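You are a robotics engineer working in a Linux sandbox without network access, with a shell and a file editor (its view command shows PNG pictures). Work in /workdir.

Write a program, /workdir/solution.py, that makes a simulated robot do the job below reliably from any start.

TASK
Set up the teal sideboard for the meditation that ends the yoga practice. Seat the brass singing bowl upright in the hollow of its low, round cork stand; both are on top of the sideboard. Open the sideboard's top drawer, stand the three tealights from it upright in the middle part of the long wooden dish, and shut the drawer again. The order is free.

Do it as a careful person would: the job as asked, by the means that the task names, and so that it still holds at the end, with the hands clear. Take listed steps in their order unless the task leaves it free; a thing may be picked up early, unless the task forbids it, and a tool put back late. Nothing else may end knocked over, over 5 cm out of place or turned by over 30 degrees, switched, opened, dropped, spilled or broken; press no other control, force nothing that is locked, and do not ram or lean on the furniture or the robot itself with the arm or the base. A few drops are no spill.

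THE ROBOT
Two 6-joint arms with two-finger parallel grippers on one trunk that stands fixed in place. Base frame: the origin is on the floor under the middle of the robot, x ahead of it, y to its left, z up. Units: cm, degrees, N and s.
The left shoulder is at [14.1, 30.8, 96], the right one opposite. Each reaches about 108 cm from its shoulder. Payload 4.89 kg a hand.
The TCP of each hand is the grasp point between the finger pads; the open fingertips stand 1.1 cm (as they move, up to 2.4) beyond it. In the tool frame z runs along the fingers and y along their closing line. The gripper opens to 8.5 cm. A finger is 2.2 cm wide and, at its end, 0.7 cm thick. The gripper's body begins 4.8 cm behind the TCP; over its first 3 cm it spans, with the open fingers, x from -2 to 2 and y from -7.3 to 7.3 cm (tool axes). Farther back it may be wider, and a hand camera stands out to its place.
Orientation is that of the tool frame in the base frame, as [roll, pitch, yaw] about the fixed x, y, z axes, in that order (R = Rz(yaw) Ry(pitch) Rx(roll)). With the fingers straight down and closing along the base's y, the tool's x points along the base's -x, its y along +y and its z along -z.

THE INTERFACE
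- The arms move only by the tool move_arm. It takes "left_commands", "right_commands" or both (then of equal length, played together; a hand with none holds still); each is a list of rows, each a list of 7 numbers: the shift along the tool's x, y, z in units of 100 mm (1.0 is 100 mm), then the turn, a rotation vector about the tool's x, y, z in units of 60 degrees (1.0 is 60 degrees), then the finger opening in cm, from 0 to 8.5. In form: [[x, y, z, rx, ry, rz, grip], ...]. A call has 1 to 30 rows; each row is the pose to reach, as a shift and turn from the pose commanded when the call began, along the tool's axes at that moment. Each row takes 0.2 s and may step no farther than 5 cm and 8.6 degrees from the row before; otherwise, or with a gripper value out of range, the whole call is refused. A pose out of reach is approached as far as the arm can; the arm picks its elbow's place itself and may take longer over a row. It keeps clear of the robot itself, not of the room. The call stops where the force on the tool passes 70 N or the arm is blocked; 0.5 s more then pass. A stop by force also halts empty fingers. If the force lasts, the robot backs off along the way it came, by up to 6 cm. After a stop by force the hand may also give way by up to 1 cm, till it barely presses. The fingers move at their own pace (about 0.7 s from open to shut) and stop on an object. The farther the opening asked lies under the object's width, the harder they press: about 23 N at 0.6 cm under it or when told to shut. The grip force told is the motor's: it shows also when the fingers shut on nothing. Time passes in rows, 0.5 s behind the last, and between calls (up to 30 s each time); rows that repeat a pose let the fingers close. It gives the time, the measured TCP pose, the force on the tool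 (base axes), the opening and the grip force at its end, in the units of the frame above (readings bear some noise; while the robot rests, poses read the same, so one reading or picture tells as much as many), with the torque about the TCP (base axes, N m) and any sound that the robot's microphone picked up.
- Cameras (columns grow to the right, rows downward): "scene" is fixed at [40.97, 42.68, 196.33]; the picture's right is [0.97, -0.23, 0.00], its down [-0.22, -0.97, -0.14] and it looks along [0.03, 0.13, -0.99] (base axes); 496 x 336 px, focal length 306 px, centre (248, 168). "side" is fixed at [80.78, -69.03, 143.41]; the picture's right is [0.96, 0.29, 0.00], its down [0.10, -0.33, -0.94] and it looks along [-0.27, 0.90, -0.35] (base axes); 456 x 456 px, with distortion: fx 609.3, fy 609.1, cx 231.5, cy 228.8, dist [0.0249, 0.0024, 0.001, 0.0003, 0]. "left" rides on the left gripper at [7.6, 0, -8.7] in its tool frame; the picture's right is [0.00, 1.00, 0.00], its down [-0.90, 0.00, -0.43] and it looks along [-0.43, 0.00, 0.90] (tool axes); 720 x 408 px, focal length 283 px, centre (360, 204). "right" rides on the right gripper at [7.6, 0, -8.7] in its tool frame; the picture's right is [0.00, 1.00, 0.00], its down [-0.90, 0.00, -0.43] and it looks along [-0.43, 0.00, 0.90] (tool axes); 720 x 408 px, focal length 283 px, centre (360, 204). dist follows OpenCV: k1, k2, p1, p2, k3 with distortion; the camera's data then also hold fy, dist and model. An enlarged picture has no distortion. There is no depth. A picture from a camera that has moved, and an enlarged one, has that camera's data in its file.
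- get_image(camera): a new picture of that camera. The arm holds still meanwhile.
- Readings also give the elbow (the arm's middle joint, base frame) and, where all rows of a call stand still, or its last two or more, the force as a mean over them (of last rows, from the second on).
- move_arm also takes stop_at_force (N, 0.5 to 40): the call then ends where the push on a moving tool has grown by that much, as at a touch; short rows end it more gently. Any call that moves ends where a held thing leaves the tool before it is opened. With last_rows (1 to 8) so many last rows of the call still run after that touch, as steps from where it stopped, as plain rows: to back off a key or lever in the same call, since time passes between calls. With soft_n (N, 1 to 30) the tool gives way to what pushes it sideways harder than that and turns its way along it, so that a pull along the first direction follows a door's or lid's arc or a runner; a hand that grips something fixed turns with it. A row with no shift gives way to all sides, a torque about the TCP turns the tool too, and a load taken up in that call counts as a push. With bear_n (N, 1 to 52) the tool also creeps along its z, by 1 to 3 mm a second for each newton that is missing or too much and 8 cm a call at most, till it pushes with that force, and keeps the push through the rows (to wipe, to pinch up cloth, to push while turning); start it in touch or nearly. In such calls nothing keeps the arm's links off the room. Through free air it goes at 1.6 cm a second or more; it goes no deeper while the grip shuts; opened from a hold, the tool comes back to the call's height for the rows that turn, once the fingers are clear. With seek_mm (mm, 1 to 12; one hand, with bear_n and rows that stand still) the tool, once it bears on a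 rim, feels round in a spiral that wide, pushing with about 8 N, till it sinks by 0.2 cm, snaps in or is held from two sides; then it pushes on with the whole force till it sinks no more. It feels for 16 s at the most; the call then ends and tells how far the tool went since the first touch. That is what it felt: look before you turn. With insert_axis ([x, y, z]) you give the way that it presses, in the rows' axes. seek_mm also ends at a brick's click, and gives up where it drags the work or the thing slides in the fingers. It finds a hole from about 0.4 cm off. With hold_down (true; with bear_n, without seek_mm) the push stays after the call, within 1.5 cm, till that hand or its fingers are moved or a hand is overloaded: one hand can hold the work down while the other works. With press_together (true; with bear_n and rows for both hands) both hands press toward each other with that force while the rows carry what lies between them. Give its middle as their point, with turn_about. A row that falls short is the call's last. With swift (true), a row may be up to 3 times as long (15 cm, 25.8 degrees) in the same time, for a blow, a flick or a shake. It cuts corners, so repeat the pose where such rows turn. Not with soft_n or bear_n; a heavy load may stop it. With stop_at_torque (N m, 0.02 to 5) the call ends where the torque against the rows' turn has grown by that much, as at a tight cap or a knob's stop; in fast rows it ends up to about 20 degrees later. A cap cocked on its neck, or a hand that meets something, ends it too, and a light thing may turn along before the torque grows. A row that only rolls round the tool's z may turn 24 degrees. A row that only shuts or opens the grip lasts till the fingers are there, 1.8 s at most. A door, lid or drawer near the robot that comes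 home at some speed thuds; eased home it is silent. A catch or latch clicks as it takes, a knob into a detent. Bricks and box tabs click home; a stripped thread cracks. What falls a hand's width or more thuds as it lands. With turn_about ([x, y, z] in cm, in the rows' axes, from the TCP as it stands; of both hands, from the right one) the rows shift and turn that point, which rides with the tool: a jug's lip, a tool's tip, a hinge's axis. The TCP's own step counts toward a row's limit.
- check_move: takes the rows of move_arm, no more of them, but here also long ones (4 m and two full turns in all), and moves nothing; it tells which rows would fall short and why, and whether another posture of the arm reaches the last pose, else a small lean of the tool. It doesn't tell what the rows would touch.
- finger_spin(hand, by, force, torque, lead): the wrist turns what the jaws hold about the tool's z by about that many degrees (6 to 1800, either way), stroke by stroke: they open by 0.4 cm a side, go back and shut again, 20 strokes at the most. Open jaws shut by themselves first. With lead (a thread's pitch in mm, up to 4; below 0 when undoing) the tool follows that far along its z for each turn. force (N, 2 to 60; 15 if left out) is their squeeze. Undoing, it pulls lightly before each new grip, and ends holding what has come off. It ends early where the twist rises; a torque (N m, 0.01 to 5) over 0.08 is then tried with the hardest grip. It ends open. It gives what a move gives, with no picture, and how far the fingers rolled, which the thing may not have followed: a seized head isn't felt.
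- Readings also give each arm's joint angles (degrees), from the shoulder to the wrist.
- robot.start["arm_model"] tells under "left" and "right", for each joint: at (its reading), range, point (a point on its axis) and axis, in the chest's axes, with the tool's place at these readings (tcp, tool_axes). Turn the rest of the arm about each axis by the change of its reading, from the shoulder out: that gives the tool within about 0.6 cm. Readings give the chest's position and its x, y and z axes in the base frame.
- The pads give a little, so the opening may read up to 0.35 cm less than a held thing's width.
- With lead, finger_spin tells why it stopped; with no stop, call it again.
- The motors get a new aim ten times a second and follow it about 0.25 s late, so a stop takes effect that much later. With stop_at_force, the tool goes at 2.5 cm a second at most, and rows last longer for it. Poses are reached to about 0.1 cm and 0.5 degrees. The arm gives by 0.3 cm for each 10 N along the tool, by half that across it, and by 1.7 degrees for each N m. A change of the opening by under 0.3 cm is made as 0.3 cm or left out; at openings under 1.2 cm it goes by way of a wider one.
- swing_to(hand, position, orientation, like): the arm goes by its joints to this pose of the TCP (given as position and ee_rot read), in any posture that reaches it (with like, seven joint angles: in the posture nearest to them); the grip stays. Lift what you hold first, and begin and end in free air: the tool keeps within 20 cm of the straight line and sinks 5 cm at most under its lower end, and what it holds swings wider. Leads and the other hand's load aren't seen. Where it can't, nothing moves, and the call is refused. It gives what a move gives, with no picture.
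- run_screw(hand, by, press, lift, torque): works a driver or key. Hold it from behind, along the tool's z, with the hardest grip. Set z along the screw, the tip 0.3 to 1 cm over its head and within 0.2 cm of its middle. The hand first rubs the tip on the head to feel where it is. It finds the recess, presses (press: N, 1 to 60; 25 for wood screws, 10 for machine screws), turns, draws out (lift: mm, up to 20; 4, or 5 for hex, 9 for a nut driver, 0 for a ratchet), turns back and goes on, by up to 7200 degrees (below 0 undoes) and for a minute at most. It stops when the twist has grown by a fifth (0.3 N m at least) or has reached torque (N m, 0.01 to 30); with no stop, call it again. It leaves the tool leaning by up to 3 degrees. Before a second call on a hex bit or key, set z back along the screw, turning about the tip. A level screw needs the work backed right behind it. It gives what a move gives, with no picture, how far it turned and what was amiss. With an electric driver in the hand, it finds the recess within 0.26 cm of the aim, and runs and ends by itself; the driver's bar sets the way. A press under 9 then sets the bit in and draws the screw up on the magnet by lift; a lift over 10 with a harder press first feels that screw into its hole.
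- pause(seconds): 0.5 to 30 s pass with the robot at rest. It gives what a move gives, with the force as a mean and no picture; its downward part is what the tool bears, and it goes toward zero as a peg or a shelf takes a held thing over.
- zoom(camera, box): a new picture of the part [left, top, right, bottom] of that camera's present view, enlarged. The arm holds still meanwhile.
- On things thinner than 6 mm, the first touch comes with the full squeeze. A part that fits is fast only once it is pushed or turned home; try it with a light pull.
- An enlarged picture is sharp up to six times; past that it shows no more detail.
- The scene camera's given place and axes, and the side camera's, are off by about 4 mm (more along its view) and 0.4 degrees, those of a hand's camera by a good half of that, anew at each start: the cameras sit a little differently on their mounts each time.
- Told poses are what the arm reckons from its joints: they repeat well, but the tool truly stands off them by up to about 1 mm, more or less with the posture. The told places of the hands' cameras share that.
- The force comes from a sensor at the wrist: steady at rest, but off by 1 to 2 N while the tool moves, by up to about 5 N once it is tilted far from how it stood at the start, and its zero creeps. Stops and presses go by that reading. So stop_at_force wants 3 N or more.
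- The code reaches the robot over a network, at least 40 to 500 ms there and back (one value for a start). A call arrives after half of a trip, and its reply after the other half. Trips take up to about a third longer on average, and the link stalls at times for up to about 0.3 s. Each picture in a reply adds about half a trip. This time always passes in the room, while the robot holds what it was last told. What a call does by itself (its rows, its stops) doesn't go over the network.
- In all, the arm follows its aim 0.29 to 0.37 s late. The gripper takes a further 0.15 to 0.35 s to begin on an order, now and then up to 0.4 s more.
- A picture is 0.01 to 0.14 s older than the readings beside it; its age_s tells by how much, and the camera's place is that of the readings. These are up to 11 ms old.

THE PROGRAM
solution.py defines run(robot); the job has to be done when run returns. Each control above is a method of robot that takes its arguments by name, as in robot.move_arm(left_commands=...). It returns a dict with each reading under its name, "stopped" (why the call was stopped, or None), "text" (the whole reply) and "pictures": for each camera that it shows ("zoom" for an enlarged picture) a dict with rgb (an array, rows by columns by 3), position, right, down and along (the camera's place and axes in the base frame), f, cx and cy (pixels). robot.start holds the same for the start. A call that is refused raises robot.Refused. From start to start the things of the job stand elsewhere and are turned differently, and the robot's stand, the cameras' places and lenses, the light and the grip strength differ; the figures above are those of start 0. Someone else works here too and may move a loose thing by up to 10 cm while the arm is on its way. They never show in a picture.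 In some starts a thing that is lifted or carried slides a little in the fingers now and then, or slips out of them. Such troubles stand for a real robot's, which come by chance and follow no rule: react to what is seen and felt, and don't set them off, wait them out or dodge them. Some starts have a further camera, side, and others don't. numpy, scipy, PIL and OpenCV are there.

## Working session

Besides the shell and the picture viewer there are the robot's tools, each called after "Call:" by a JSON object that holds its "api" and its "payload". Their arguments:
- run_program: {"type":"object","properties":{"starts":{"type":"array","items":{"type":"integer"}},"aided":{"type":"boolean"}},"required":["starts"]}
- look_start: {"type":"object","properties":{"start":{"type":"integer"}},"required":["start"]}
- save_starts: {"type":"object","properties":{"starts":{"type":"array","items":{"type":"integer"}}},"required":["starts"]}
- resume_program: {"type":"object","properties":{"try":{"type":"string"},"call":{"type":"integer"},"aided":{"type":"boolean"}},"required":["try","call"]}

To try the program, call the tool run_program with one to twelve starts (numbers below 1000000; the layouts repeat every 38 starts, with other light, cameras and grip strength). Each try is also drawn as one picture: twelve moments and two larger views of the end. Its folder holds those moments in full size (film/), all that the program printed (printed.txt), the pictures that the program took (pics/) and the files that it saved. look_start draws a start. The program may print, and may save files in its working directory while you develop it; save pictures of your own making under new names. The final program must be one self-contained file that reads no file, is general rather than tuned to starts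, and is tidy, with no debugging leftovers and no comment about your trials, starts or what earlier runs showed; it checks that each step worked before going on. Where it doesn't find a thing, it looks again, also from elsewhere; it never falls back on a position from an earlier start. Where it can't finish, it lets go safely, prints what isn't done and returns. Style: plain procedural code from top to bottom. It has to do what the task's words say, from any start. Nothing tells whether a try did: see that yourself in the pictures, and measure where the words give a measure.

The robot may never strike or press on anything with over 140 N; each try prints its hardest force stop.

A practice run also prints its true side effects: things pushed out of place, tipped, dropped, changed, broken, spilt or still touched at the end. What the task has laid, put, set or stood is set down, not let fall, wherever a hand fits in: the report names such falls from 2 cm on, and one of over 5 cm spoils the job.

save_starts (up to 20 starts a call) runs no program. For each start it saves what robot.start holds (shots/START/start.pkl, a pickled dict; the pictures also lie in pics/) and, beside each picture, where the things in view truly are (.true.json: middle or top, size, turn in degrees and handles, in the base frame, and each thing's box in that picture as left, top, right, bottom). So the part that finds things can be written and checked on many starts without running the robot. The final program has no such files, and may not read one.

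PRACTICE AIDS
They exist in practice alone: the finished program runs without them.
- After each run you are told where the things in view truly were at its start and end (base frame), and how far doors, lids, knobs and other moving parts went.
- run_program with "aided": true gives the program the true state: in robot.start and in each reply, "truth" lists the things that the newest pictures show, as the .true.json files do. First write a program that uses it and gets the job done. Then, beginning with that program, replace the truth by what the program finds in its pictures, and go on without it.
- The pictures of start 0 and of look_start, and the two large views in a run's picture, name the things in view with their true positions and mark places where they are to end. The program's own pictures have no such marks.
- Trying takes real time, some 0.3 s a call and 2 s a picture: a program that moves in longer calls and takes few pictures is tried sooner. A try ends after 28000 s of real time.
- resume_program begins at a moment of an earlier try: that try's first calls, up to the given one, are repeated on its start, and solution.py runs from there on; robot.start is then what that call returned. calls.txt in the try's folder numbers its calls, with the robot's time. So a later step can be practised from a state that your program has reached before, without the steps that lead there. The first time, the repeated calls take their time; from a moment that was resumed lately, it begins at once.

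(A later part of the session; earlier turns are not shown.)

```bash
cd /workdir && wc -l src/*.py && cat src/a_head.py src/b_geom.py
```

```text
   49 src/a_head.py
  214 src/b_geom.py
  128 src/c1_see.py
  151 src/c2_find.py
   54 src/d2_look.py
  136 src/d_motion.py
  510 src/e_task.py
   57 src/x_log.py
    7 src/x_only_bowl.py
    3 src/x_p2.py
   15 src/x_probe.py
   36 src/x_truth.py
 1360 total
"""Sets up the teal sideboard for meditation.

The top drawer is opened, its three tealights are stood in the wooden dish, the drawer is shut, and
the singing bowl is seated in its cork stand.

Lengths are in cm and angles in degrees. A pose is [x, y, z, heading, tilt, roll]: the heading runs
from the hand's camera to its fingers, and a tilt above zero points the fingers toward the heading.
"""
from itertools import product

import cv2
import numpy as np
from scipy.optimize import least_squares
from scipy.spatial.transform import Rotation

HANDS = ("left", "right")
UP = np.array([0.0, 0.0, 1.0])

# The furniture. Depths count from the shut drawer's knob into the sideboard.
TOP_Z = 90.5
FRAME_DEPTH = 36.3
KNOB_Z, KNOB_RADIUS = 80.0, 1.85
DRAWER_TRAVEL, DRAWER_FLOOR_Z, DRAWER_HALF_WIDTH = 24.0, 74.4, 13.0

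# The things of the job.
LIGHT_RADIUS, LIGHT_HEIGHT = 1.9, 1.65
DISH_FLOOR_Z, DISH_RIM_Z = 91.3, 95.55
SLOTS = (-6.0, 0.0, 6.0)
STAND_RADIUS, SEAT_Z, STAND_RIM_Z = 6.0, 91.45, 92.5
BOWL_RADIUS, BOWL_WALL_RADIUS, BOWL_HEIGHT, BOWL_WEIGHT = 7.75, 7.3, 8.2, 6.5

# The hand's camera and the pale strip on the side of a wide open finger, in the tool frame.
CAMERA = np.array([7.6, 0.0, -8.7])
STRIP_Y, STRIP_Z = (4.38, 4.95), (-2.6, 0.92)

# The way of working.
KNOB_OPENING = 6.0
LIGHT_OPENING, LIGHT_SQUEEZE, LIGHT_HELD = 5.0, 2.9, 3.3
BOWL_OPENING, BOWL_HELD, BOWL_FIRM, BOWL_LIFT = 3.5, 0.12, 0.5, 6.5
CARRY_Z, CROSSING_Z, OVERVIEW_Z = 100.0, 104.0, 130.0
OVERVIEW_SIDES = (20, 35, 5)
UPRIGHT = 6.0
FREE_DEPTH, STAND_LEEWAY = FRAME_DEPTH - BOWL_RADIUS - 0.85, 4.4


class Setback(Exception):
    """A step did not work."""


# ---------------------------------------------------------------- geometry

def toward(angle):
    return np.array([np.cos(np.radians(angle)), np.sin(np.radians(angle)), 0.0])


def bearing(vector):
    return np.degrees(np.arctan2(vector[1], vector[0]))


def wrapped(angle):
    return (angle + 180.0) % 360.0 - 180.0


def gap(a, b):
    """The level distance between two points."""
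    return float(np.hypot(a[0] - b[0], a[1] - b[1]))


def at_height(point, z):
    return np.array([point[0], point[1], z, *point[3:]])


def pose_at(position, heading, tilt=0.0):
    return np.array([*position, heading, tilt, 0.0])


def shifted(pose, shift):
    return np.concatenate([pose[:3] + shift, pose[3:]])


def tool_axes(pose):
    return Rotation.from_euler("ZYX", [pose[3], -pose[4], pose[5]], degrees=True).as_matrix() * [-1, 1, -1]


def backed(pose, way):
    return shifted(pose, -way * tool_axes(pose)[:, 2])


def pose_from(position, axes):
    heading, pitch, roll = Rotation.from_matrix(axes * [-1, 1, -1]).as_euler("ZYX", degrees=True)
    return np.array([*position, heading, -pitch, roll])


def turned(pose, turn, pivot):
    """The pose after a turn (a rotation vector) about a pivot."""
    matrix = Rotation.from_rotvec(turn, degrees=True).as_matrix()
    return pose_from(pivot + matrix @ (pose[:3] - pivot), matrix @ tool_axes(pose))


def spot(job, depth, side, z):
    """A point given by its depth behind the shut drawer's knob and its way to the left of it."""
    return at_height(job["knob"] + depth * toward(job["yaw"]) + side * toward(job["yaw"] + 90), z)


def depth_of(job, point):
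    return (np.asarray(point)[..., :3] - job["knob"]) @ toward(job["yaw"])


def side_of(job, point):
    return (np.asarray(point)[..., :3] - job["knob"]) @ toward(job["yaw"] + 90)


# ---------------------------------------------------------------- reach and clearance

def arm_measures(start, hand):
    """The lengths that decide what an arm reaches, from the robot's own model."""
    model = start["arm_model"][hand]
    base, shoulder, _, elbow, inner, middle, outer = np.array(model["point"])
    across = np.array(model["axis"][1])
    roll_axis = np.array(model["axis"][6])
    wrist = outer + ((middle - outer) @ roll_axis) * roll_axis
    links = [np.linalg.norm(np.cross(b - a, across)) for a, b in ((shoulder, elbow), (elbow, inner), (inner, wrist))]
    return {"base": base + start["chest position"], "offset": (wrist - base) @ across, "span": links[0] + links[1],
            "wrist": links[2], "tool": np.linalg.norm(np.array(model["tcp"]) - wrist)}


def posture(job, hand, pose):
    """How much reach the arm has to spare at a pose, the bearing of the arm and the roll of its wrist."""
    arm, axes = job["arms"][hand], tool_axes(pose)
    wrist = pose[:3] - arm["tool"] * axes[:, 2] - arm["base"]
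    plane = bearing(wrist) - np.degrees(np.arcsin(np.clip(arm["offset"] / np.hypot(*wrist[:2]), -1, 1)))
    across = toward(plane + 90)
    link = np.cross(axes[:, 2], across)
    link /= np.linalg.norm(link)
    spare = arm["span"] - np.linalg.norm(wrist - arm["offset"] * across - arm["wrist"] * link)
    twist = np.degrees(np.arctan2(np.cross(link, axes[:, 0]) @ axes[:, 2], -link @ axes[:, 0]))
    return spare, plane, twist


def reachable(job, hand, pose, margin=0.4):
    spare, _, twist = posture(job, hand, pose)
    return spare >= margin and abs(twist) <= 167


def lean_for(job, hand, pose, spare=0.4):
    """The turn back toward the shoulder (a rotation vector) that brings a pose within reach."""
    axis = toward(bearing(pose[:3] - job["arms"][hand]["base"]) - 90)
    for lean in np.arange(0.0, 30.0, 1.0):
        if posture(job, hand, turned(pose, lean * axis, pose[:3]))[0] >= spare:
            break
    return lean * axis


def leaned(job, hand, pose):
    return turned(pose, lean_for(job, hand, pose), pose[:3])


def unwound(job, hand, pose):
    """The same pose, with its heading counted the way the wrist turns to it."""
    _, plane, twist = posture(job, hand, pose)
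    return pose + [0, 0, 0, 360 * round((plane + twist - pose[3]) / 360), 0, 0]


def passable(job, hand, poses):
    """Whether the arm reaches all of these poses without unwinding its wrist between them."""
    return all(reachable(job, hand, pose, 0.8) for pose in poses) and np.ptp([unwound(job, hand, pose)[3] for pose in poses]) < 90


def fingertip(opening):
    """How far the fingertips stand beyond the TCP; they swing out as they close."""
    return np.sqrt(5.75 ** 2 - (opening / 2 - 0.57) ** 2) - 3.32


def hand_boxes(opening):
    """The gripper as boxes (x from, x to, y from, y to, z from, z to) in the tool frame."""
    half, tip = opening / 2, fingertip(opening)
    finger = [(-1.1, 1.1, half, half + 0.75, tip - 3.8, tip),
              (-1.1, 1.1, half, half + 1.25, tip - 4.2, tip - 0.7),
              (-1.4, 1.4, half, half + 3.2, tip - 5.8, tip - 4.2),
              (-1.9, 1.9, min(half, 0.5), half + 1.4, -8.0, tip - 4.2),
              (-0.8, 0.8, half + 1.8, (half + 10.1) / 2, -5.6, tip - 5.0),
              (-0.8, 0.8, 3.0, 6.9, -8.6, -5.6)]
    other = [(x0, x1, -y1, -y0, z0, z1) for x0, x1, y0, y1, z0, z1 in finger]
    return finger + other + [(-1.9, 1.9, -4.2, 4.2, -9.5, -4.6)]


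def hand_points(opening):
    """Points all over the gripper, its cable box, its camera and the wrist, in the tool frame."""
    boxes = hand_boxes(opening) + [(-5.6, -3.4, -1.7, 1.7, -12.2, -7.8), (6.3, 9.9, -2.3, 2.3, -11.6, -7.8)]
    points = []
    for box in boxes:
        grids = [np.linspace(low, high, 2 + int((high - low) / 1.3)) for low, high in zip(box[::2], box[1::2])]
        points += list(product(*grids))
    points += [(3.9 if z > -19 else 6.0) * toward(a) + z * UP for a in range(0, 360, 30) for z in np.arange(-9.3, -25, -1.7)]
    return np.array(points)


def block(centre, angle, half_length, half_width, radius, top):
    """An upright obstacle whose ground plan is a rectangle grown by a radius."""
    return centre[0], centre[1], angle, half_length, half_width, radius, top


def distances(points, blocks):
    """How far each point is from the nearest block; below zero inside one."""
    nearest = np.full(points.shape[:-1], np.inf)
    for x, y, angle, half_length, half_width, radius, top in blocks:
        flat = points[..., :2] - (x, y)
        along = np.abs(flat @ toward(angle)[:2]) - half_length
        across = np.abs(flat @ toward(angle + 90)[:2]) - half_width
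        aside = np.hypot(np.maximum(along, 0), np.maximum(across, 0)) + np.minimum(np.maximum(along, across), 0) - radius
        above = points[..., 2] - top
        nearest = np.minimum(nearest, np.where((aside > 0) & (above > 0), np.hypot(aside, above), np.maximum(aside, above)))
    return nearest


def clearance(pose, points, blocks):
    return float(distances(pose[:3] + points @ tool_axes(pose).T, blocks).min())


def arm_clearance(job, hand, pose, points, blocks):
    """The clearance of the hand and of the wrist's housings behind it."""
    arm, along = job["arms"][hand], tool_axes(pose)[:, 2]
    link = np.cross(along, toward(posture(job, hand, pose)[1] + 90))
    housings = pose[:3] - arm["tool"] * along + np.outer((2, -4, -arm["wrist"]), link / np.linalg.norm(link))
    return min(clearance(pose, points, blocks), distances(housings, blocks).min() - 5.5)


def furniture_blocks(job):
    """The sideboard, the mirror and the drawer. Floors lie 1 cm low, as fingertips work close over them."""
    yaw, front = job["yaw"], -job["opened"]
    blocks = [block(spot(job, 20.2, 0, 0), yaw, 20, 70, 0, TOP_Z - 1),
              block(spot(job, 0.5, 0, 0), yaw, 0.3, 70, 0, TOP_Z),
              block(spot(job, FRAME_DEPTH + 20, 0, 0), yaw, 20, 70, 0, 200),
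              block(spot(job, front + 3.15, 0, 0), yaw, 0.8, 14.2, 0, 86.0),
              block(spot(job, front + 4.0, 0, 0), yaw, 0.6, 14.0, 0, 83.9),
              block(spot(job, front + 17, 0, 0), yaw, 13, 14.0, 0, DRAWER_FLOOR_Z - 1)]
    return blocks + [block(spot(job, front + 17, side * (DRAWER_HALF_WIDTH + 0.5), 0), yaw, 13, 0.5, 0, 83.9) for side in (-1, 1)]


def dish_block(dish):
    return block(dish, dish[3], 13.6, 0, 4.6, DISH_RIM_Z)


def dish_blocks(dish):
    """The dish's long walls, their inner slopes and its two ends."""
    along, across = toward(dish[3]), toward(dish[3] + 90)
    blocks = []
    for side in (-1, 1):
        blocks += [block(dish[:3] + side * 4.0 * across, dish[3], 13, 0, 0.55, DISH_RIM_Z),
                   block(dish[:3] + side * 3.4 * across, dish[3], 13, 0, 0.7, DISH_FLOOR_Z + 0.8),
                   block(dish[:3] + side * 14.6 * along, dish[3], 0, 0, 3.7, DISH_RIM_Z)]
    return blocks


def bowl_blocks(job):
    return [block(job["bowl"], 0, 0, 0, BOWL_RADIUS, job["bowl"][2] + 0.2)]


def room_blocks(job, lights=()):
    """All that the hand has to keep clear of, with the given tealights."""
    blocks = furniture_blocks(job) + dish_blocks(job["dish"]) + bowl_blocks(job)
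    blocks += [block(job["stand"], 0, 0, 0, STAND_RADIUS, STAND_RIM_Z - 1)]
    return blocks + [block(light, 0, 0, 0, LIGHT_RADIUS, light[2]) for light in lights]
```

```bash
cd /workdir && cat src/d_motion.py src/d2_look.py
```

```text
# ---------------------------------------------------------------- moving

def where(job, hand):
    axes = Rotation.from_euler("xyz", job["now"][hand + "_ee_rot"], degrees=True).as_matrix()
    return pose_from(job["now"][hand + "_position"], axes)


def row_to(start, pose, opening):
    axes = tool_axes(start)
    turn = Rotation.from_matrix(axes.T @ tool_axes(pose)).as_rotvec(degrees=True)
    return [float(value) for value in (*(axes.T @ (pose[:3] - start[:3]) / 10), *(turn / 60), opening)]


def send(robot, job, hand, rows, **options):
    """Plays rows on one arm; False where the call was stopped."""
    job["now"] = robot.move_arm(**{hand + "_commands": rows}, **options)
    job["opening"][hand] = rows[-1][6]
    return not job["now"]["stopped"]


def move(robot, job, hand, goal, opening=None, pace=4.0, **options):
    """Goes straight to a pose, easing in and out, at most a pace a row. False where a touch ended it."""
    opening = job["opening"][hand] if opening is None else opening
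    start, goal = unwound(job, hand, where(job, hand)), unwound(job, hand, goal)
    way = goal - start
    length = max(np.linalg.norm(way[:3]) / pace, (np.abs(way[3]) + np.abs(way[4:]).sum() / 2) / 7, np.abs(way[4:]).sum() / 7)
    if length > 23:
        return all(move(robot, job, hand, pose, opening, pace, **options) for pose in (start + way / 2, goal))
    count = int(np.ceil(length)) + (1 if "stop_at_force" in options else 3)
    ramp = 1 if "stop_at_force" in options else 4
    speeds = np.minimum(np.minimum(np.arange(count, 0, -1), np.arange(1, count + 1)), ramp)
    rows = [row_to(start, start + share * way, opening) for share in np.cumsum(speeds) / speeds.sum()]
    if not send(robot, job, hand, rows, **options):
        if "stop_at_force" not in options:
            raise Setback(f"the {hand} arm was stopped: {job['now']['stopped']}")
        return False
    if "soft_n" not in options and np.linalg.norm(where(job, hand)[:3] - goal[:3]) > 1.0:
        raise Setback(f"the {hand} arm does not reach")
    return True


def grip(robot, job, hand, opening):
    """Opens or shuts the fingers and gives the width at which they came to rest."""
    send(robot, job, hand, [[0.0] * 6 + [opening]] * 2)
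    return job["now"][hand + "_width"]


def rise(robot, job, hand, height):
    pose = where(job, hand)
    if pose[2] < height - 0.5:
        move(robot, job, hand, leaned(job, hand, at_height(pose, height)), pace=2.5)


def travel(robot, job, hand, goal, opening=None, height=CROSSING_Z):
    """Rises, crosses and comes down to a pose. Wide turns are made in front of the sideboard."""
    rise(robot, job, hand, height)
    start, over = where(job, hand), leaned(job, hand, at_height(goal, max(goal[2], height)))
    turn = np.abs(unwound(job, hand, over) - unwound(job, hand, start))[3:].max()
    if turn > 40:
        if depth_of(job, start) > 0:
            move(robot, job, hand, shifted(start, -(depth_of(job, start) + 4) * toward(job["yaw"])))
        if depth_of(job, over) > 0:
            move(robot, job, hand, shifted(over, -(depth_of(job, over) + 4) * toward(job["yaw"])), opening)
    move(robot, job, hand, over, opening)
    if goal[2] < height:
        move(robot, job, hand, goal, pace=2.5)


def rest_pose(job, hand):
    """Where an arm waits: high up on its own side, clear of the sideboard and of the other arm."""
    pose = pose_at([49.0, 67.0 if hand == "left" else -67.0, 125.0], 0)
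    return shifted(pose, -max(depth_of(job, pose) + 10, 0) * toward(job["yaw"]))


def rest(robot, job, hand):
    pose, goal = where(job, hand), rest_pose(job, hand)
    if np.linalg.norm(pose[:3] - goal[:3]) > 3:
        rise(robot, job, hand, CROSSING_Z)
        if depth_of(job, pose) > 0:
            move(robot, job, hand, shifted(at_height(where(job, hand), max(pose[2], 112)), -(depth_of(job, pose) + 4) * toward(job["yaw"])))
        move(robot, job, hand, goal)


def other_hand(hand):
    return "left" if hand == "right" else "right"


def work_with(robot, job, hand):
    """Makes room for one hand by sending the other to rest."""
    rest(robot, job, other_hand(hand))
    job["hand"] = hand
    return hand


def nearest_hand(job, *points):
    return min(HANDS, key=lambda hand: sum(gap(job["arms"][hand]["base"], point) for point in points))


def set_down(robot, job, hand, lowest):
    """Lowers what the hand holds until it touches; False where nothing was felt down to a height."""
    return not move(robot, job, hand, at_height(where(job, hand), lowest), pace=0.15, stop_at_force=3.5)


def holding(job, hand):
    return job["held"] is not None and job["now"][hand + "_width"] > (LIGHT_HELD if job["held"] == "light" else BOWL_HELD)


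def release(robot, job, hand):
    """Opens the fingers no wider than they must, and takes the hand out from under the top and up."""
    opening = BOWL_OPENING if job["held"] == "bowl" else LIGHT_OPENING - 0.3
    if job["opening"][hand] < 3:
        grip(robot, job, hand, opening)
    job["held"], pose = None, where(job, hand)
    if pose[2] < TOP_Z and depth_of(job, pose) > -3:
        move(robot, job, hand, shifted(pose, -(depth_of(job, pose) + 4) * toward(job["yaw"])), pace=1.0)
    move(robot, job, hand, shifted(where(job, hand), 2 * UP), pace=1.0)
    rise(robot, job, hand, CROSSING_Z)


def touch_pose(point, heading, tilt, roll=0.0):
    """The pose that has the lowest edge of the shut fingertips at a point."""
    pose = np.array([*point, heading, tilt, roll])
    axes = tool_axes(pose)
    return shifted(pose, axes @ [*(np.sign(axes[2, :2].round(2)) * (1.1, 0.7)), -fingertip(0.0)])


def drag(robot, job, hand, pose, shift):
    """Presses the shut fingertips lightly on a thing and draws it over its ground."""
    move(robot, job, hand, at_height(pose, where(job, hand)[2]), 0.0)
    move(robot, job, hand, shifted(pose, 1.0 * UP), pace=0.5, stop_at_force=4)
    if not set_down(robot, job, hand, pose[2] - 0.6) or where(job, hand)[2] > pose[2] + 0.7:
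        raise Setback("the fingertips did not come down on the thing to be drawn")
    move(robot, job, hand, shifted(where(job, hand), -0.13 * UP))
    move(robot, job, hand, shifted(where(job, hand), shift), pace=0.4, stop_at_force=12)
    move(robot, job, hand, shifted(where(job, hand), 3 * UP), pace=1.0)


# ---------------------------------------------------------------- looking

def look(robot, job, hand):
    """What a hand's camera shows now, with its mount and its colour cast corrected and its own gripper blanked."""
    view, pose, width = view_of(robot.get_image(camera=hand)["pictures"][hand]), where(job, hand), job["now"][hand + "_width"]
    if job["mounts"][hand][2] < 0.7 and width > 8.3:
        job["mounts"][hand] = mount_error(view, pose)
    offset, grey, share = job["mounts"][hand]
    if share > 0.5:
        view["position"] += tool_axes(pose) @ offset
        view["warmth"] -= grey
    return without_gripper(view, pose, width)


def overview(robot, job, hand, side):
    """A look at the sideboard's top from high over its front edge."""
    travel(robot, job, hand, leaned(job, hand, pose_at(spot(job, 0, side, OVERVIEW_Z), job["yaw"], 18)), None if job["held"] else 8.5)
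    return look(robot, job, hand)


def locate(robot, job, hand, name, view):
    """Notes where the dish, the stand or the bowl is, by a view or else by overviews. Gives the view that showed it."""
    for side in (None, *OVERVIEW_SIDES):
        view = view if side is None else overview(robot, job, hand, side)
        state = find_on_top(view, job, name)
        if state is not None:
            job[name] = state
            return view
    raise Setback(f"the {name} is not to be seen")


def confirm(robot, job, hand, name, tolerance):
    """Looks afresh at a thing that the hand is about to work on; it has to be near its known place."""
    known, view = job[name], look(robot, job, hand)
    if locate(robot, job, hand, name, view) is not view or gap(known, job[name]) > tolerance:
        raise Setback(f"the {name} is not where it was")


def survey(robot, job):
    """Finds the sideboard's front and the things on its top."""
    _, job["knob"], job["yaw"] = find_front(view_of(robot.get_image(camera="scene")["pictures"]["scene"]))
    hand = work_with(robot, job, nearest_hand(job, spot(job, 0, 25, 0)))
    for side in (OVERVIEW_SIDES[0], *OVERVIEW_SIDES):
        guess, view = job["knob"], overview(robot, job, hand, side)
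        score, knob, yaw = find_front(view)
        if score > 0.06:
            job["knob"], job["yaw"] = knob, yaw
            if gap(guess, knob) < 8:
                for name in ("dish", "bowl", "stand"):
                    locate(robot, job, hand, name, view)
                return
    raise Setback("the sideboard is not to be seen")
```

```bash
cd /workdir && cat -n src/e_task.py | sed -n 1,270p
```

```text
     1	
     2	
     3	# ---------------------------------------------------------------- the drawer
     4	
     5	def drawer_hand(job):
     6	    """The hand that can draw the knob all the way without folding its arm against the trunk."""
     7	    wrist = spot(job, -DRAWER_TRAVEL - 15, 0, 0)
     8	    return min(HANDS, key=lambda hand: abs(gap(job["arms"][hand]["base"], wrist) - 50))
     9	
    10	
    11	def knob_pose(job, back=0.0):
    12	    """The grasp of the knob, swung about the knob's axis as far as keeps the wrist off the other arm's shoulder."""
    13	    hand, inward, drawn = drawer_hand(job), toward(job["yaw"]), spot(job, -DRAWER_TRAVEL - 0.5, 0, KNOB_Z)
    14	    for swing in range(0, 35, 5):
    15	        pose = turned(pose_at(drawn, job["yaw"], 38), (swing if hand == "right" else -swing) * inward, drawn)
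    16	        if gap(backed(pose, 8 + job["arms"][hand]["tool"]), job["arms"][other_hand(hand)]["base"]) > 27.5:
    17	            break
    18	    return backed(shifted(pose, (DRAWER_TRAVEL - job["opened"]) * inward), back)
    19	
    20	
    21	def look_into_drawer(robot, job, hand, depth, tilt):
    22	    travel(robot, job, hand, pose_at(spot(job, depth, 0, CARRY_Z), job["yaw"], tilt), 8.5, CARRY_Z)
    23	    view = look(robot, job, hand)
    24	    job["opened"] = find_opening(view, job) or job["opened"]
    25	    return view
    26	
    27	
    28	def locate_knob(robot, job):
    29	    hand = work_with(robot, job, drawer_hand(job))
    30	    guess = job["knob"]
    31	    for side, breadth in ((0, 8), (15, 25), (-15, 25)):
    32	        travel(robot, job, hand, pose_at(spot(job, -20, side, CROSSING_Z), job["yaw"], 35), 8.5)
    33	        knob = find_knob(look(robot, job, hand), job, guess, (breadth, 4))
    34	        if knob is not None:
    35	            job["knob"] = knob
    36	            travel(robot, job, hand, knob_pose(job, 8), KNOB_OPENING)
    37	            knob = find_knob(look(robot, job, hand), job, knob, (2, 2))
    38	        job["knob"] = guess if knob is None else knob
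    39	        if knob is not None:
    40	            return
    41	    raise Setback("the top drawer's knob is not to be seen")
    42	
    43	
    44	def look_at_knob(robot, job, hand):
    45	    """Notes how far the drawer stands open, by its knob or else from above. The knob's way also tells the sideboard's yaw."""
    46	    knob = find_knob(look(robot, job, hand), job, spot(job, -job["opened"], 0, KNOB_Z), (3, 4))
    47	    if knob is None:
    48	        look_into_drawer(robot, job, hand, -12, -25)
    49	        travel(robot, job, hand, knob_pose(job, 8), KNOB_OPENING)
    50	        return
    51	    if depth_of(job, knob) < -0.8 * DRAWER_TRAVEL:
    52	        job["yaw"] += wrapped(bearing(job["knob"] - knob) - job["yaw"])
    53	    job["opened"] = -depth_of(job, knob)
    54	
    55	
    56	def slide_drawer(robot, job, opened):
    57	    """Takes the knob, eases the drawer out or home until it meets its stop, and sees where it stands."""
    58	    hand = work_with(robot, job, drawer_hand(job))
    59	    if np.linalg.norm(where(job, hand)[:3] - knob_pose(job, 8)[:3]) > 3:
    60	        travel(robot, job, hand, knob_pose(job, 8), KNOB_OPENING)
    61	        look_at_knob(robot, job, hand)
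    62	    move(robot, job, hand, knob_pose(job, 4), KNOB_OPENING)
    63	    move(robot, job, hand, knob_pose(job), pace=0.4, stop_at_force=6)
    64	    if abs(grip(robot, job, hand, 0.0) - 2 * KNOB_RADIUS) < 0.5:
    65	        begin, way = where(job, hand), opened - job["opened"]
    66	        pull = -np.sign(way) * toward(job["yaw"])
    67	        try:
    68	            if move(robot, job, hand, shifted(begin, max(abs(way) - 1.5, 0) * pull), pace=1.1, stop_at_force=20, soft_n=4):
    69	                move(robot, job, hand, shifted(where(job, hand), 3 * pull), pace=0.08, stop_at_force=8)
    70	        finally:
    71	            job["opened"] += depth_of(job, begin) - depth_of(job, where(job, hand))
    72	    grip(robot, job, hand, KNOB_OPENING)
    73	    move(robot, job, hand, backed(where(job, hand), 8), pace=2)
    74	    look_at_knob(robot, job, hand)
    75	    if abs(job["opened"] - opened) > (1.5 if opened else 0.5):
    76	        raise Setback(f"the drawer stands {job['opened']:.1f} cm open")
    77	
    78	
    79	def open_drawer(robot, job):
    80	    slide_drawer(robot, job, DRAWER_TRAVEL)
    81	
    82	
    83	def shut_drawer(robot, job):
    84	    slide_drawer(robot, job, 0.0)
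    85	
    86	
    87	# ---------------------------------------------------------------- the tealights
    88	
    89	def dish_axes(job):
    90	    return toward(job["dish"][3]), toward(job["dish"][3] + 90)
    91	
    92	
    93	def dish_point(job, along, across=0.0):
    94	    """The middle of the top of a tealight that stands in the dish."""
    95	    return at_height(job["dish"][:3] + np.array([along, across]) @ dish_axes(job), DISH_FLOOR_Z + LIGHT_HEIGHT)
    96	
    97	
    98	def in_slot(place):
    99	    return min(abs(place[0] - slot) for slot in SLOTS) < 1.3 and abs(place[1]) < 0.9
   100	
   101	
   102	def lights_stood(job):
   103	    return sum(in_slot(place) for place in job["in dish"])
   104	
   105	
   106	def look_into_dish(robot, job, hand, expected):
   107	    """Notes the tealights in the dish, along and across it. Looks again from elsewhere where fewer show than expected."""
   108	    job["in dish"] = []
   109	    for side in (None, side_of(job, job["dish"])):
   110	        view = locate(robot, job, hand, "dish", look(robot, job, hand) if side is None else overview(robot, job, hand, side))
   111	        lights = find_lights(view, dish_point(job, 0), dish_axes(job), (14, 2.5))
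   112	        if len(lights) > len(job["in dish"]):
   113	            job["in dish"] = [dish_axes(job) @ (light - job["dish"][:3]) for light in lights]
   114	        if len(job["in dish"]) >= expected:
   115	            return
   116	
   117	
   118	def loose_lights(robot, job, hand):
   119	    """Tealights that are still to be stood: those astray in the dish, else those in the drawer, else any on the top."""
   120	    lights = [dish_point(job, *place) for place in job["in dish"] if not in_slot(place)]
   121	    for depth, tilt in ((-12, -25), (-18, 15)):
   122	        if not lights:
   123	            view = look_into_drawer(robot, job, hand, depth, tilt)
   124	            middle = spot(job, 17.5 - job["opened"], 0, DRAWER_FLOOR_Z + LIGHT_HEIGHT)
   125	            lights = find_lights(view, middle, level_axes(job), (12, DRAWER_HALF_WIDTH - 1))
   126	    for side in (5, 20):
   127	        if not lights:
   128	            lights = find_lights(overview(robot, job, hand, side), spot(job, 17, 10, TOP_Z + LIGHT_HEIGHT), level_axes(job), (16, 22), 10, 0.75)
   129	            lights = [light for light in lights if distances(light, [dish_block(job["dish"])]) > 0]
   130	    return lights
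   131	
   132	
   133	def light_pose(light, heading, tilt):
   134	    """The grasp of a tealight, given by the middle of its top, with the fingertips just off the ground."""
   135	    along = tool_axes(pose_at(light, heading, tilt))[:, 2]
   136	    tip_height = 0.25 + 1.1 * abs(np.sin(np.radians(tilt)))
   137	    tip = light + (1.1 - LIGHT_HEIGHT) * UP + along * (1.1 - tip_height) / -along[2]
   138	    return pose_at(tip - fingertip(2 * LIGHT_RADIUS) * along, heading, tilt)
   139	
   140	
   141	def slot_pose(job, hand, along, tilt, offset):
   142	    """The pose that stands a held tealight in the dish, fingers closing along it, and the lean that its reach asks for."""
   143	    point, options = dish_point(job, along), []
   144	    for turn in (90, -90):
   145	        pose = pose_at(point, job["dish"][3] + turn, tilt)
   146	        pose = shifted(pose, -tool_axes(pose) @ offset)
   147	        lean = lean_for(job, hand, shifted(pose, 2 * UP), 0.6)
   148	        pose = turned(pose, lean, point - LIGHT_HEIGHT * UP)
   149	        twist = abs(posture(job, hand, pose)[2])
   150	        options.append((np.linalg.norm(lean) + (twist / 200 if twist < 165 else 90), pose))
   151	    return min(options, key=lambda option: option[0])[::-1]
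   152	
   153	
   154	def free_slot(job):
   155	    """The place along the dish's middle part that is farthest from the tealights already stood."""
   156	    stood = [place[0] for place in job["in dish"] if in_slot(place)]
   157	    return max(np.linspace(SLOTS[0], SLOTS[-1], 61), key=lambda along: min([abs(along - other) for other in stood], default=0))
   158	
   159	
   160	def best_grasp(job, hand, light, others, tilts):
   161	    """The roomiest grasp of a tealight that keeps it in the camera's sight, and how much room that leaves."""
   162	    points = np.vstack([hand_points(LIGHT_OPENING), np.linspace(0.2, 0.9, 8)[:, None] * CAMERA])
   163	    blocks, best = room_blocks(job, others), (-np.inf, -np.inf, None)
   164	    for heading, tilt in product(np.arange(0, 360, 10) + job["yaw"], tilts):
   165	        pose = light_pose(light, heading, tilt)
   166	        if reachable(job, hand, pose, 1.0):
   167	            room = clearance(pose, points, blocks)
   168	            score = min(room, 1.0) - abs(tilt) / 200 - abs(posture(job, hand, pose)[2]) / 2000
   169	            if score > best[0]:
   170	                best = (score, room, pose)
   171	    return best[1:]
   172	
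   173	
   174	def light_near(robot, job, hand, light, tolerance):
   175	    """Looks afresh at a tealight that the hand is about to work on; it has to be near its known place."""
   176	    seen = find_lights(look(robot, job, hand), light, level_axes(job), (1.5, 1.5), 1)
   177	    if not seen or gap(seen[0], light) > tolerance:
   178	        raise Setback("the tealight is not where it was")
   179	    return seen[0]
   180	
   181	
   182	def drawing_stances(job, hand, point, blocks):
   183	    """The best headings, tilts and rolls at which the shut fingertips reach a point in the drawer, with their merits."""
   184	    points, stances = hand_points(0.0), []
   185	    for heading, tilt, roll in product(np.arange(0, 360, 10) + job["yaw"], (-45, -35, -25, -10, 0, 25, 35, 45), (-40, -25, 0, 25, 40)):
   186	        pose = touch_pose(point, heading, tilt, roll)
   187	        if np.hypot(tilt, roll) > 20 and reachable(job, hand, pose, 0.8):
   188	            room = arm_clearance(job, hand, pose, points, blocks)
   189	            if room > 0:
   190	                stances.append((min(room, 1.2) - abs(tilt) / 200 - abs(roll) / 100, (heading, tilt, roll)))
   191	    return sorted(stances, reverse=True)
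   192	
   193	
   194	def draw_light_out(robot, job, hand, light, others):
   195	    """Draws a tealight that stands too near the drawer's walls toward the drawer's middle."""
   196	    places = [spot(job, depth - job["opened"], side, light[2]) for depth in (11, 13, 15, 17) for side in (-6, -3, 0, 3, 6)]
   197	    way, points, blocks = np.linspace(0.3, 1, 6)[:, None], hand_points(0.0), room_blocks(job, others)
   198	    point = light + 0.4 * toward(bearing(np.mean(places, axis=0) - light))
   199	    best = (-np.inf, None, None)
   200	    for (merit, stance), place in product(drawing_stances(job, hand, point, blocks), places):
   201	        crowding = max([0.0] + [5 - np.linalg.norm(light + way * (place - light) - other, axis=1).min() for other in others])
   202	        merit -= crowding + abs(gap(place, light) - 4) / 8
   203	        poses = [shifted(touch_pose(point, *stance), share * (place - light)) for share in (0, 0.5, 1)]
   204	        if merit > best[0] and passable(job, hand, poses):
   205	            rooms = [arm_clearance(job, hand, pose, points, blocks) for pose in poses]
   206	            if min(rooms) > min(rooms[0], 1.0) - 0.1:
   207	                best = (merit, poses[0], place)
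   208	    _, pose, place = best
   209	    if pose is None:
   210	        raise Setback("there is no room for the hand at the tealight")
   211	    travel(robot, job, hand, shifted(pose, 11 * UP), 0.0, CARRY_Z)
   212	    drag(robot, job, hand, pose, place - light)
   213	
   214	
   215	def take_light(robot, job, hand, light, pose):
   216	    """Picks a tealight up and gives the middle of its top in the tool frame."""
   217	    travel(robot, job, hand, shifted(pose, 10 * UP), LIGHT_OPENING, CARRY_Z)
   218	    move(robot, job, hand, shifted(pose, 3.5 * UP), pace=0.6, stop_at_force=5)
   219	    light = light_near(robot, job, hand, light, 1.0)
   220	    pose = light_pose(light, pose[3], pose[4])
   221	    move(robot, job, hand, shifted(pose, 2.5 * UP), stop_at_force=5)
   222	    if not move(robot, job, hand, pose, pace=0.25, stop_at_force=4) and where(job, hand)[2] > pose[2] + 0.5:
   223	        raise Setback("the hand met something on its way to the tealight")
   224	    light_near(robot, job, hand, light, 0.5)
   225	    if grip(robot, job, hand, LIGHT_SQUEEZE) < LIGHT_HELD:
   226	        raise Setback("the fingers missed the tealight")
   227	    job["held"], job["back"] = "light", where(job, hand)
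   228	    return tool_axes(pose).T @ (light - job["back"][:3])
   229	
   230	
   231	def lower_into_dish(robot, job, hand, tilt, offset):
   232	    """Brings the held tealight down on the dish's floor; False where the dish had moved or something else was felt."""
   233	    travel(robot, job, hand, leaned(job, hand, at_height(slot_pose(job, hand, 0, tilt, offset)[0], CROSSING_Z)), height=CARRY_Z)
   234	    locate(robot, job, hand, "dish", look(robot, job, hand))
   235	    goal, _ = slot_pose(job, hand, free_slot(job), tilt, offset)
   236	    travel(robot, job, hand, leaned(job, hand, shifted(goal, 6 * UP)), height=CARRY_Z)
   237	    if not move(robot, job, hand, shifted(goal, 2 * UP), pace=0.5, stop_at_force=4):
   238	        return False
   239	    seen = find_on_top(look(robot, job, hand), job, "dish")
   240	    if seen is None or np.any(np.abs(dish_axes(job) @ (seen - job["dish"])[:3]) > (1.5, 0.6)):
   241	        return False
   242	    return set_down(robot, job, hand, goal[2] - 0.7) and where(job, hand)[2] < goal[2] + 1.4
   243	
   244	
   245	def stand_one_light(robot, job):
   246	    """Carries a tealight to the dish or, where none can be grasped, draws one clear of the drawer's walls."""
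   247	    hand = work_with(robot, job, nearest_hand(job, spot(job, -12, 0, 0), job["dish"]))
   248	    lights = loose_lights(robot, job, hand)
   249	    if not lights:
   250	        look_into_dish(robot, job, hand, 3)
   251	        raise Setback("no further tealight is to be seen")
   252	    leans = {tilt: slot_pose(job, hand, free_slot(job), tilt, UP)[1] for tilt in range(-15, 16, 5)}
   253	    tilts = [tilt for tilt, lean in leans.items() if lean < min(leans.values()) + 2]
   254	    stood = [dish_point(job, *place) for place in job["in dish"] if in_slot(place)]
   255	    others = [stood + [other for other in lights if other is not light] for light in lights]
   256	    grasps = [best_grasp(job, hand, light, near, tilts) for light, near in zip(lights, others)]
   257	    choice = int(np.argmax([room for room, _ in grasps]))
   258	    light, (room, pose) = lights[choice], grasps[choice]
   259	    awkward, job["tried"] = job["tried"] is not None and gap(job["tried"], light) < 1, light
   260	    if light[2] < TOP_Z and (room < 0.5 or awkward):
   261	        job["tried"] = None
   262	        return draw_light_out(robot, job, hand, light, others[choice])
   263	    if room < -0.2:
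   264	        raise Setback("there is no room for the hand at the tealight")
   265	    job["in dish"] = [place for place in job["in dish"] if gap(dish_point(job, *place), light) > 1]
   266	    offset = take_light(robot, job, hand, light, pose)
   267	    rise(robot, job, hand, CARRY_Z)
   268	    if light[2] < TOP_Z:
   269	        move(robot, job, hand, pose_at(spot(job, -8, 0, CARRY_Z), slot_pose(job, hand, 0, pose[4], offset)[0][3], pose[4]))
   270	    for _ in range(3):
```

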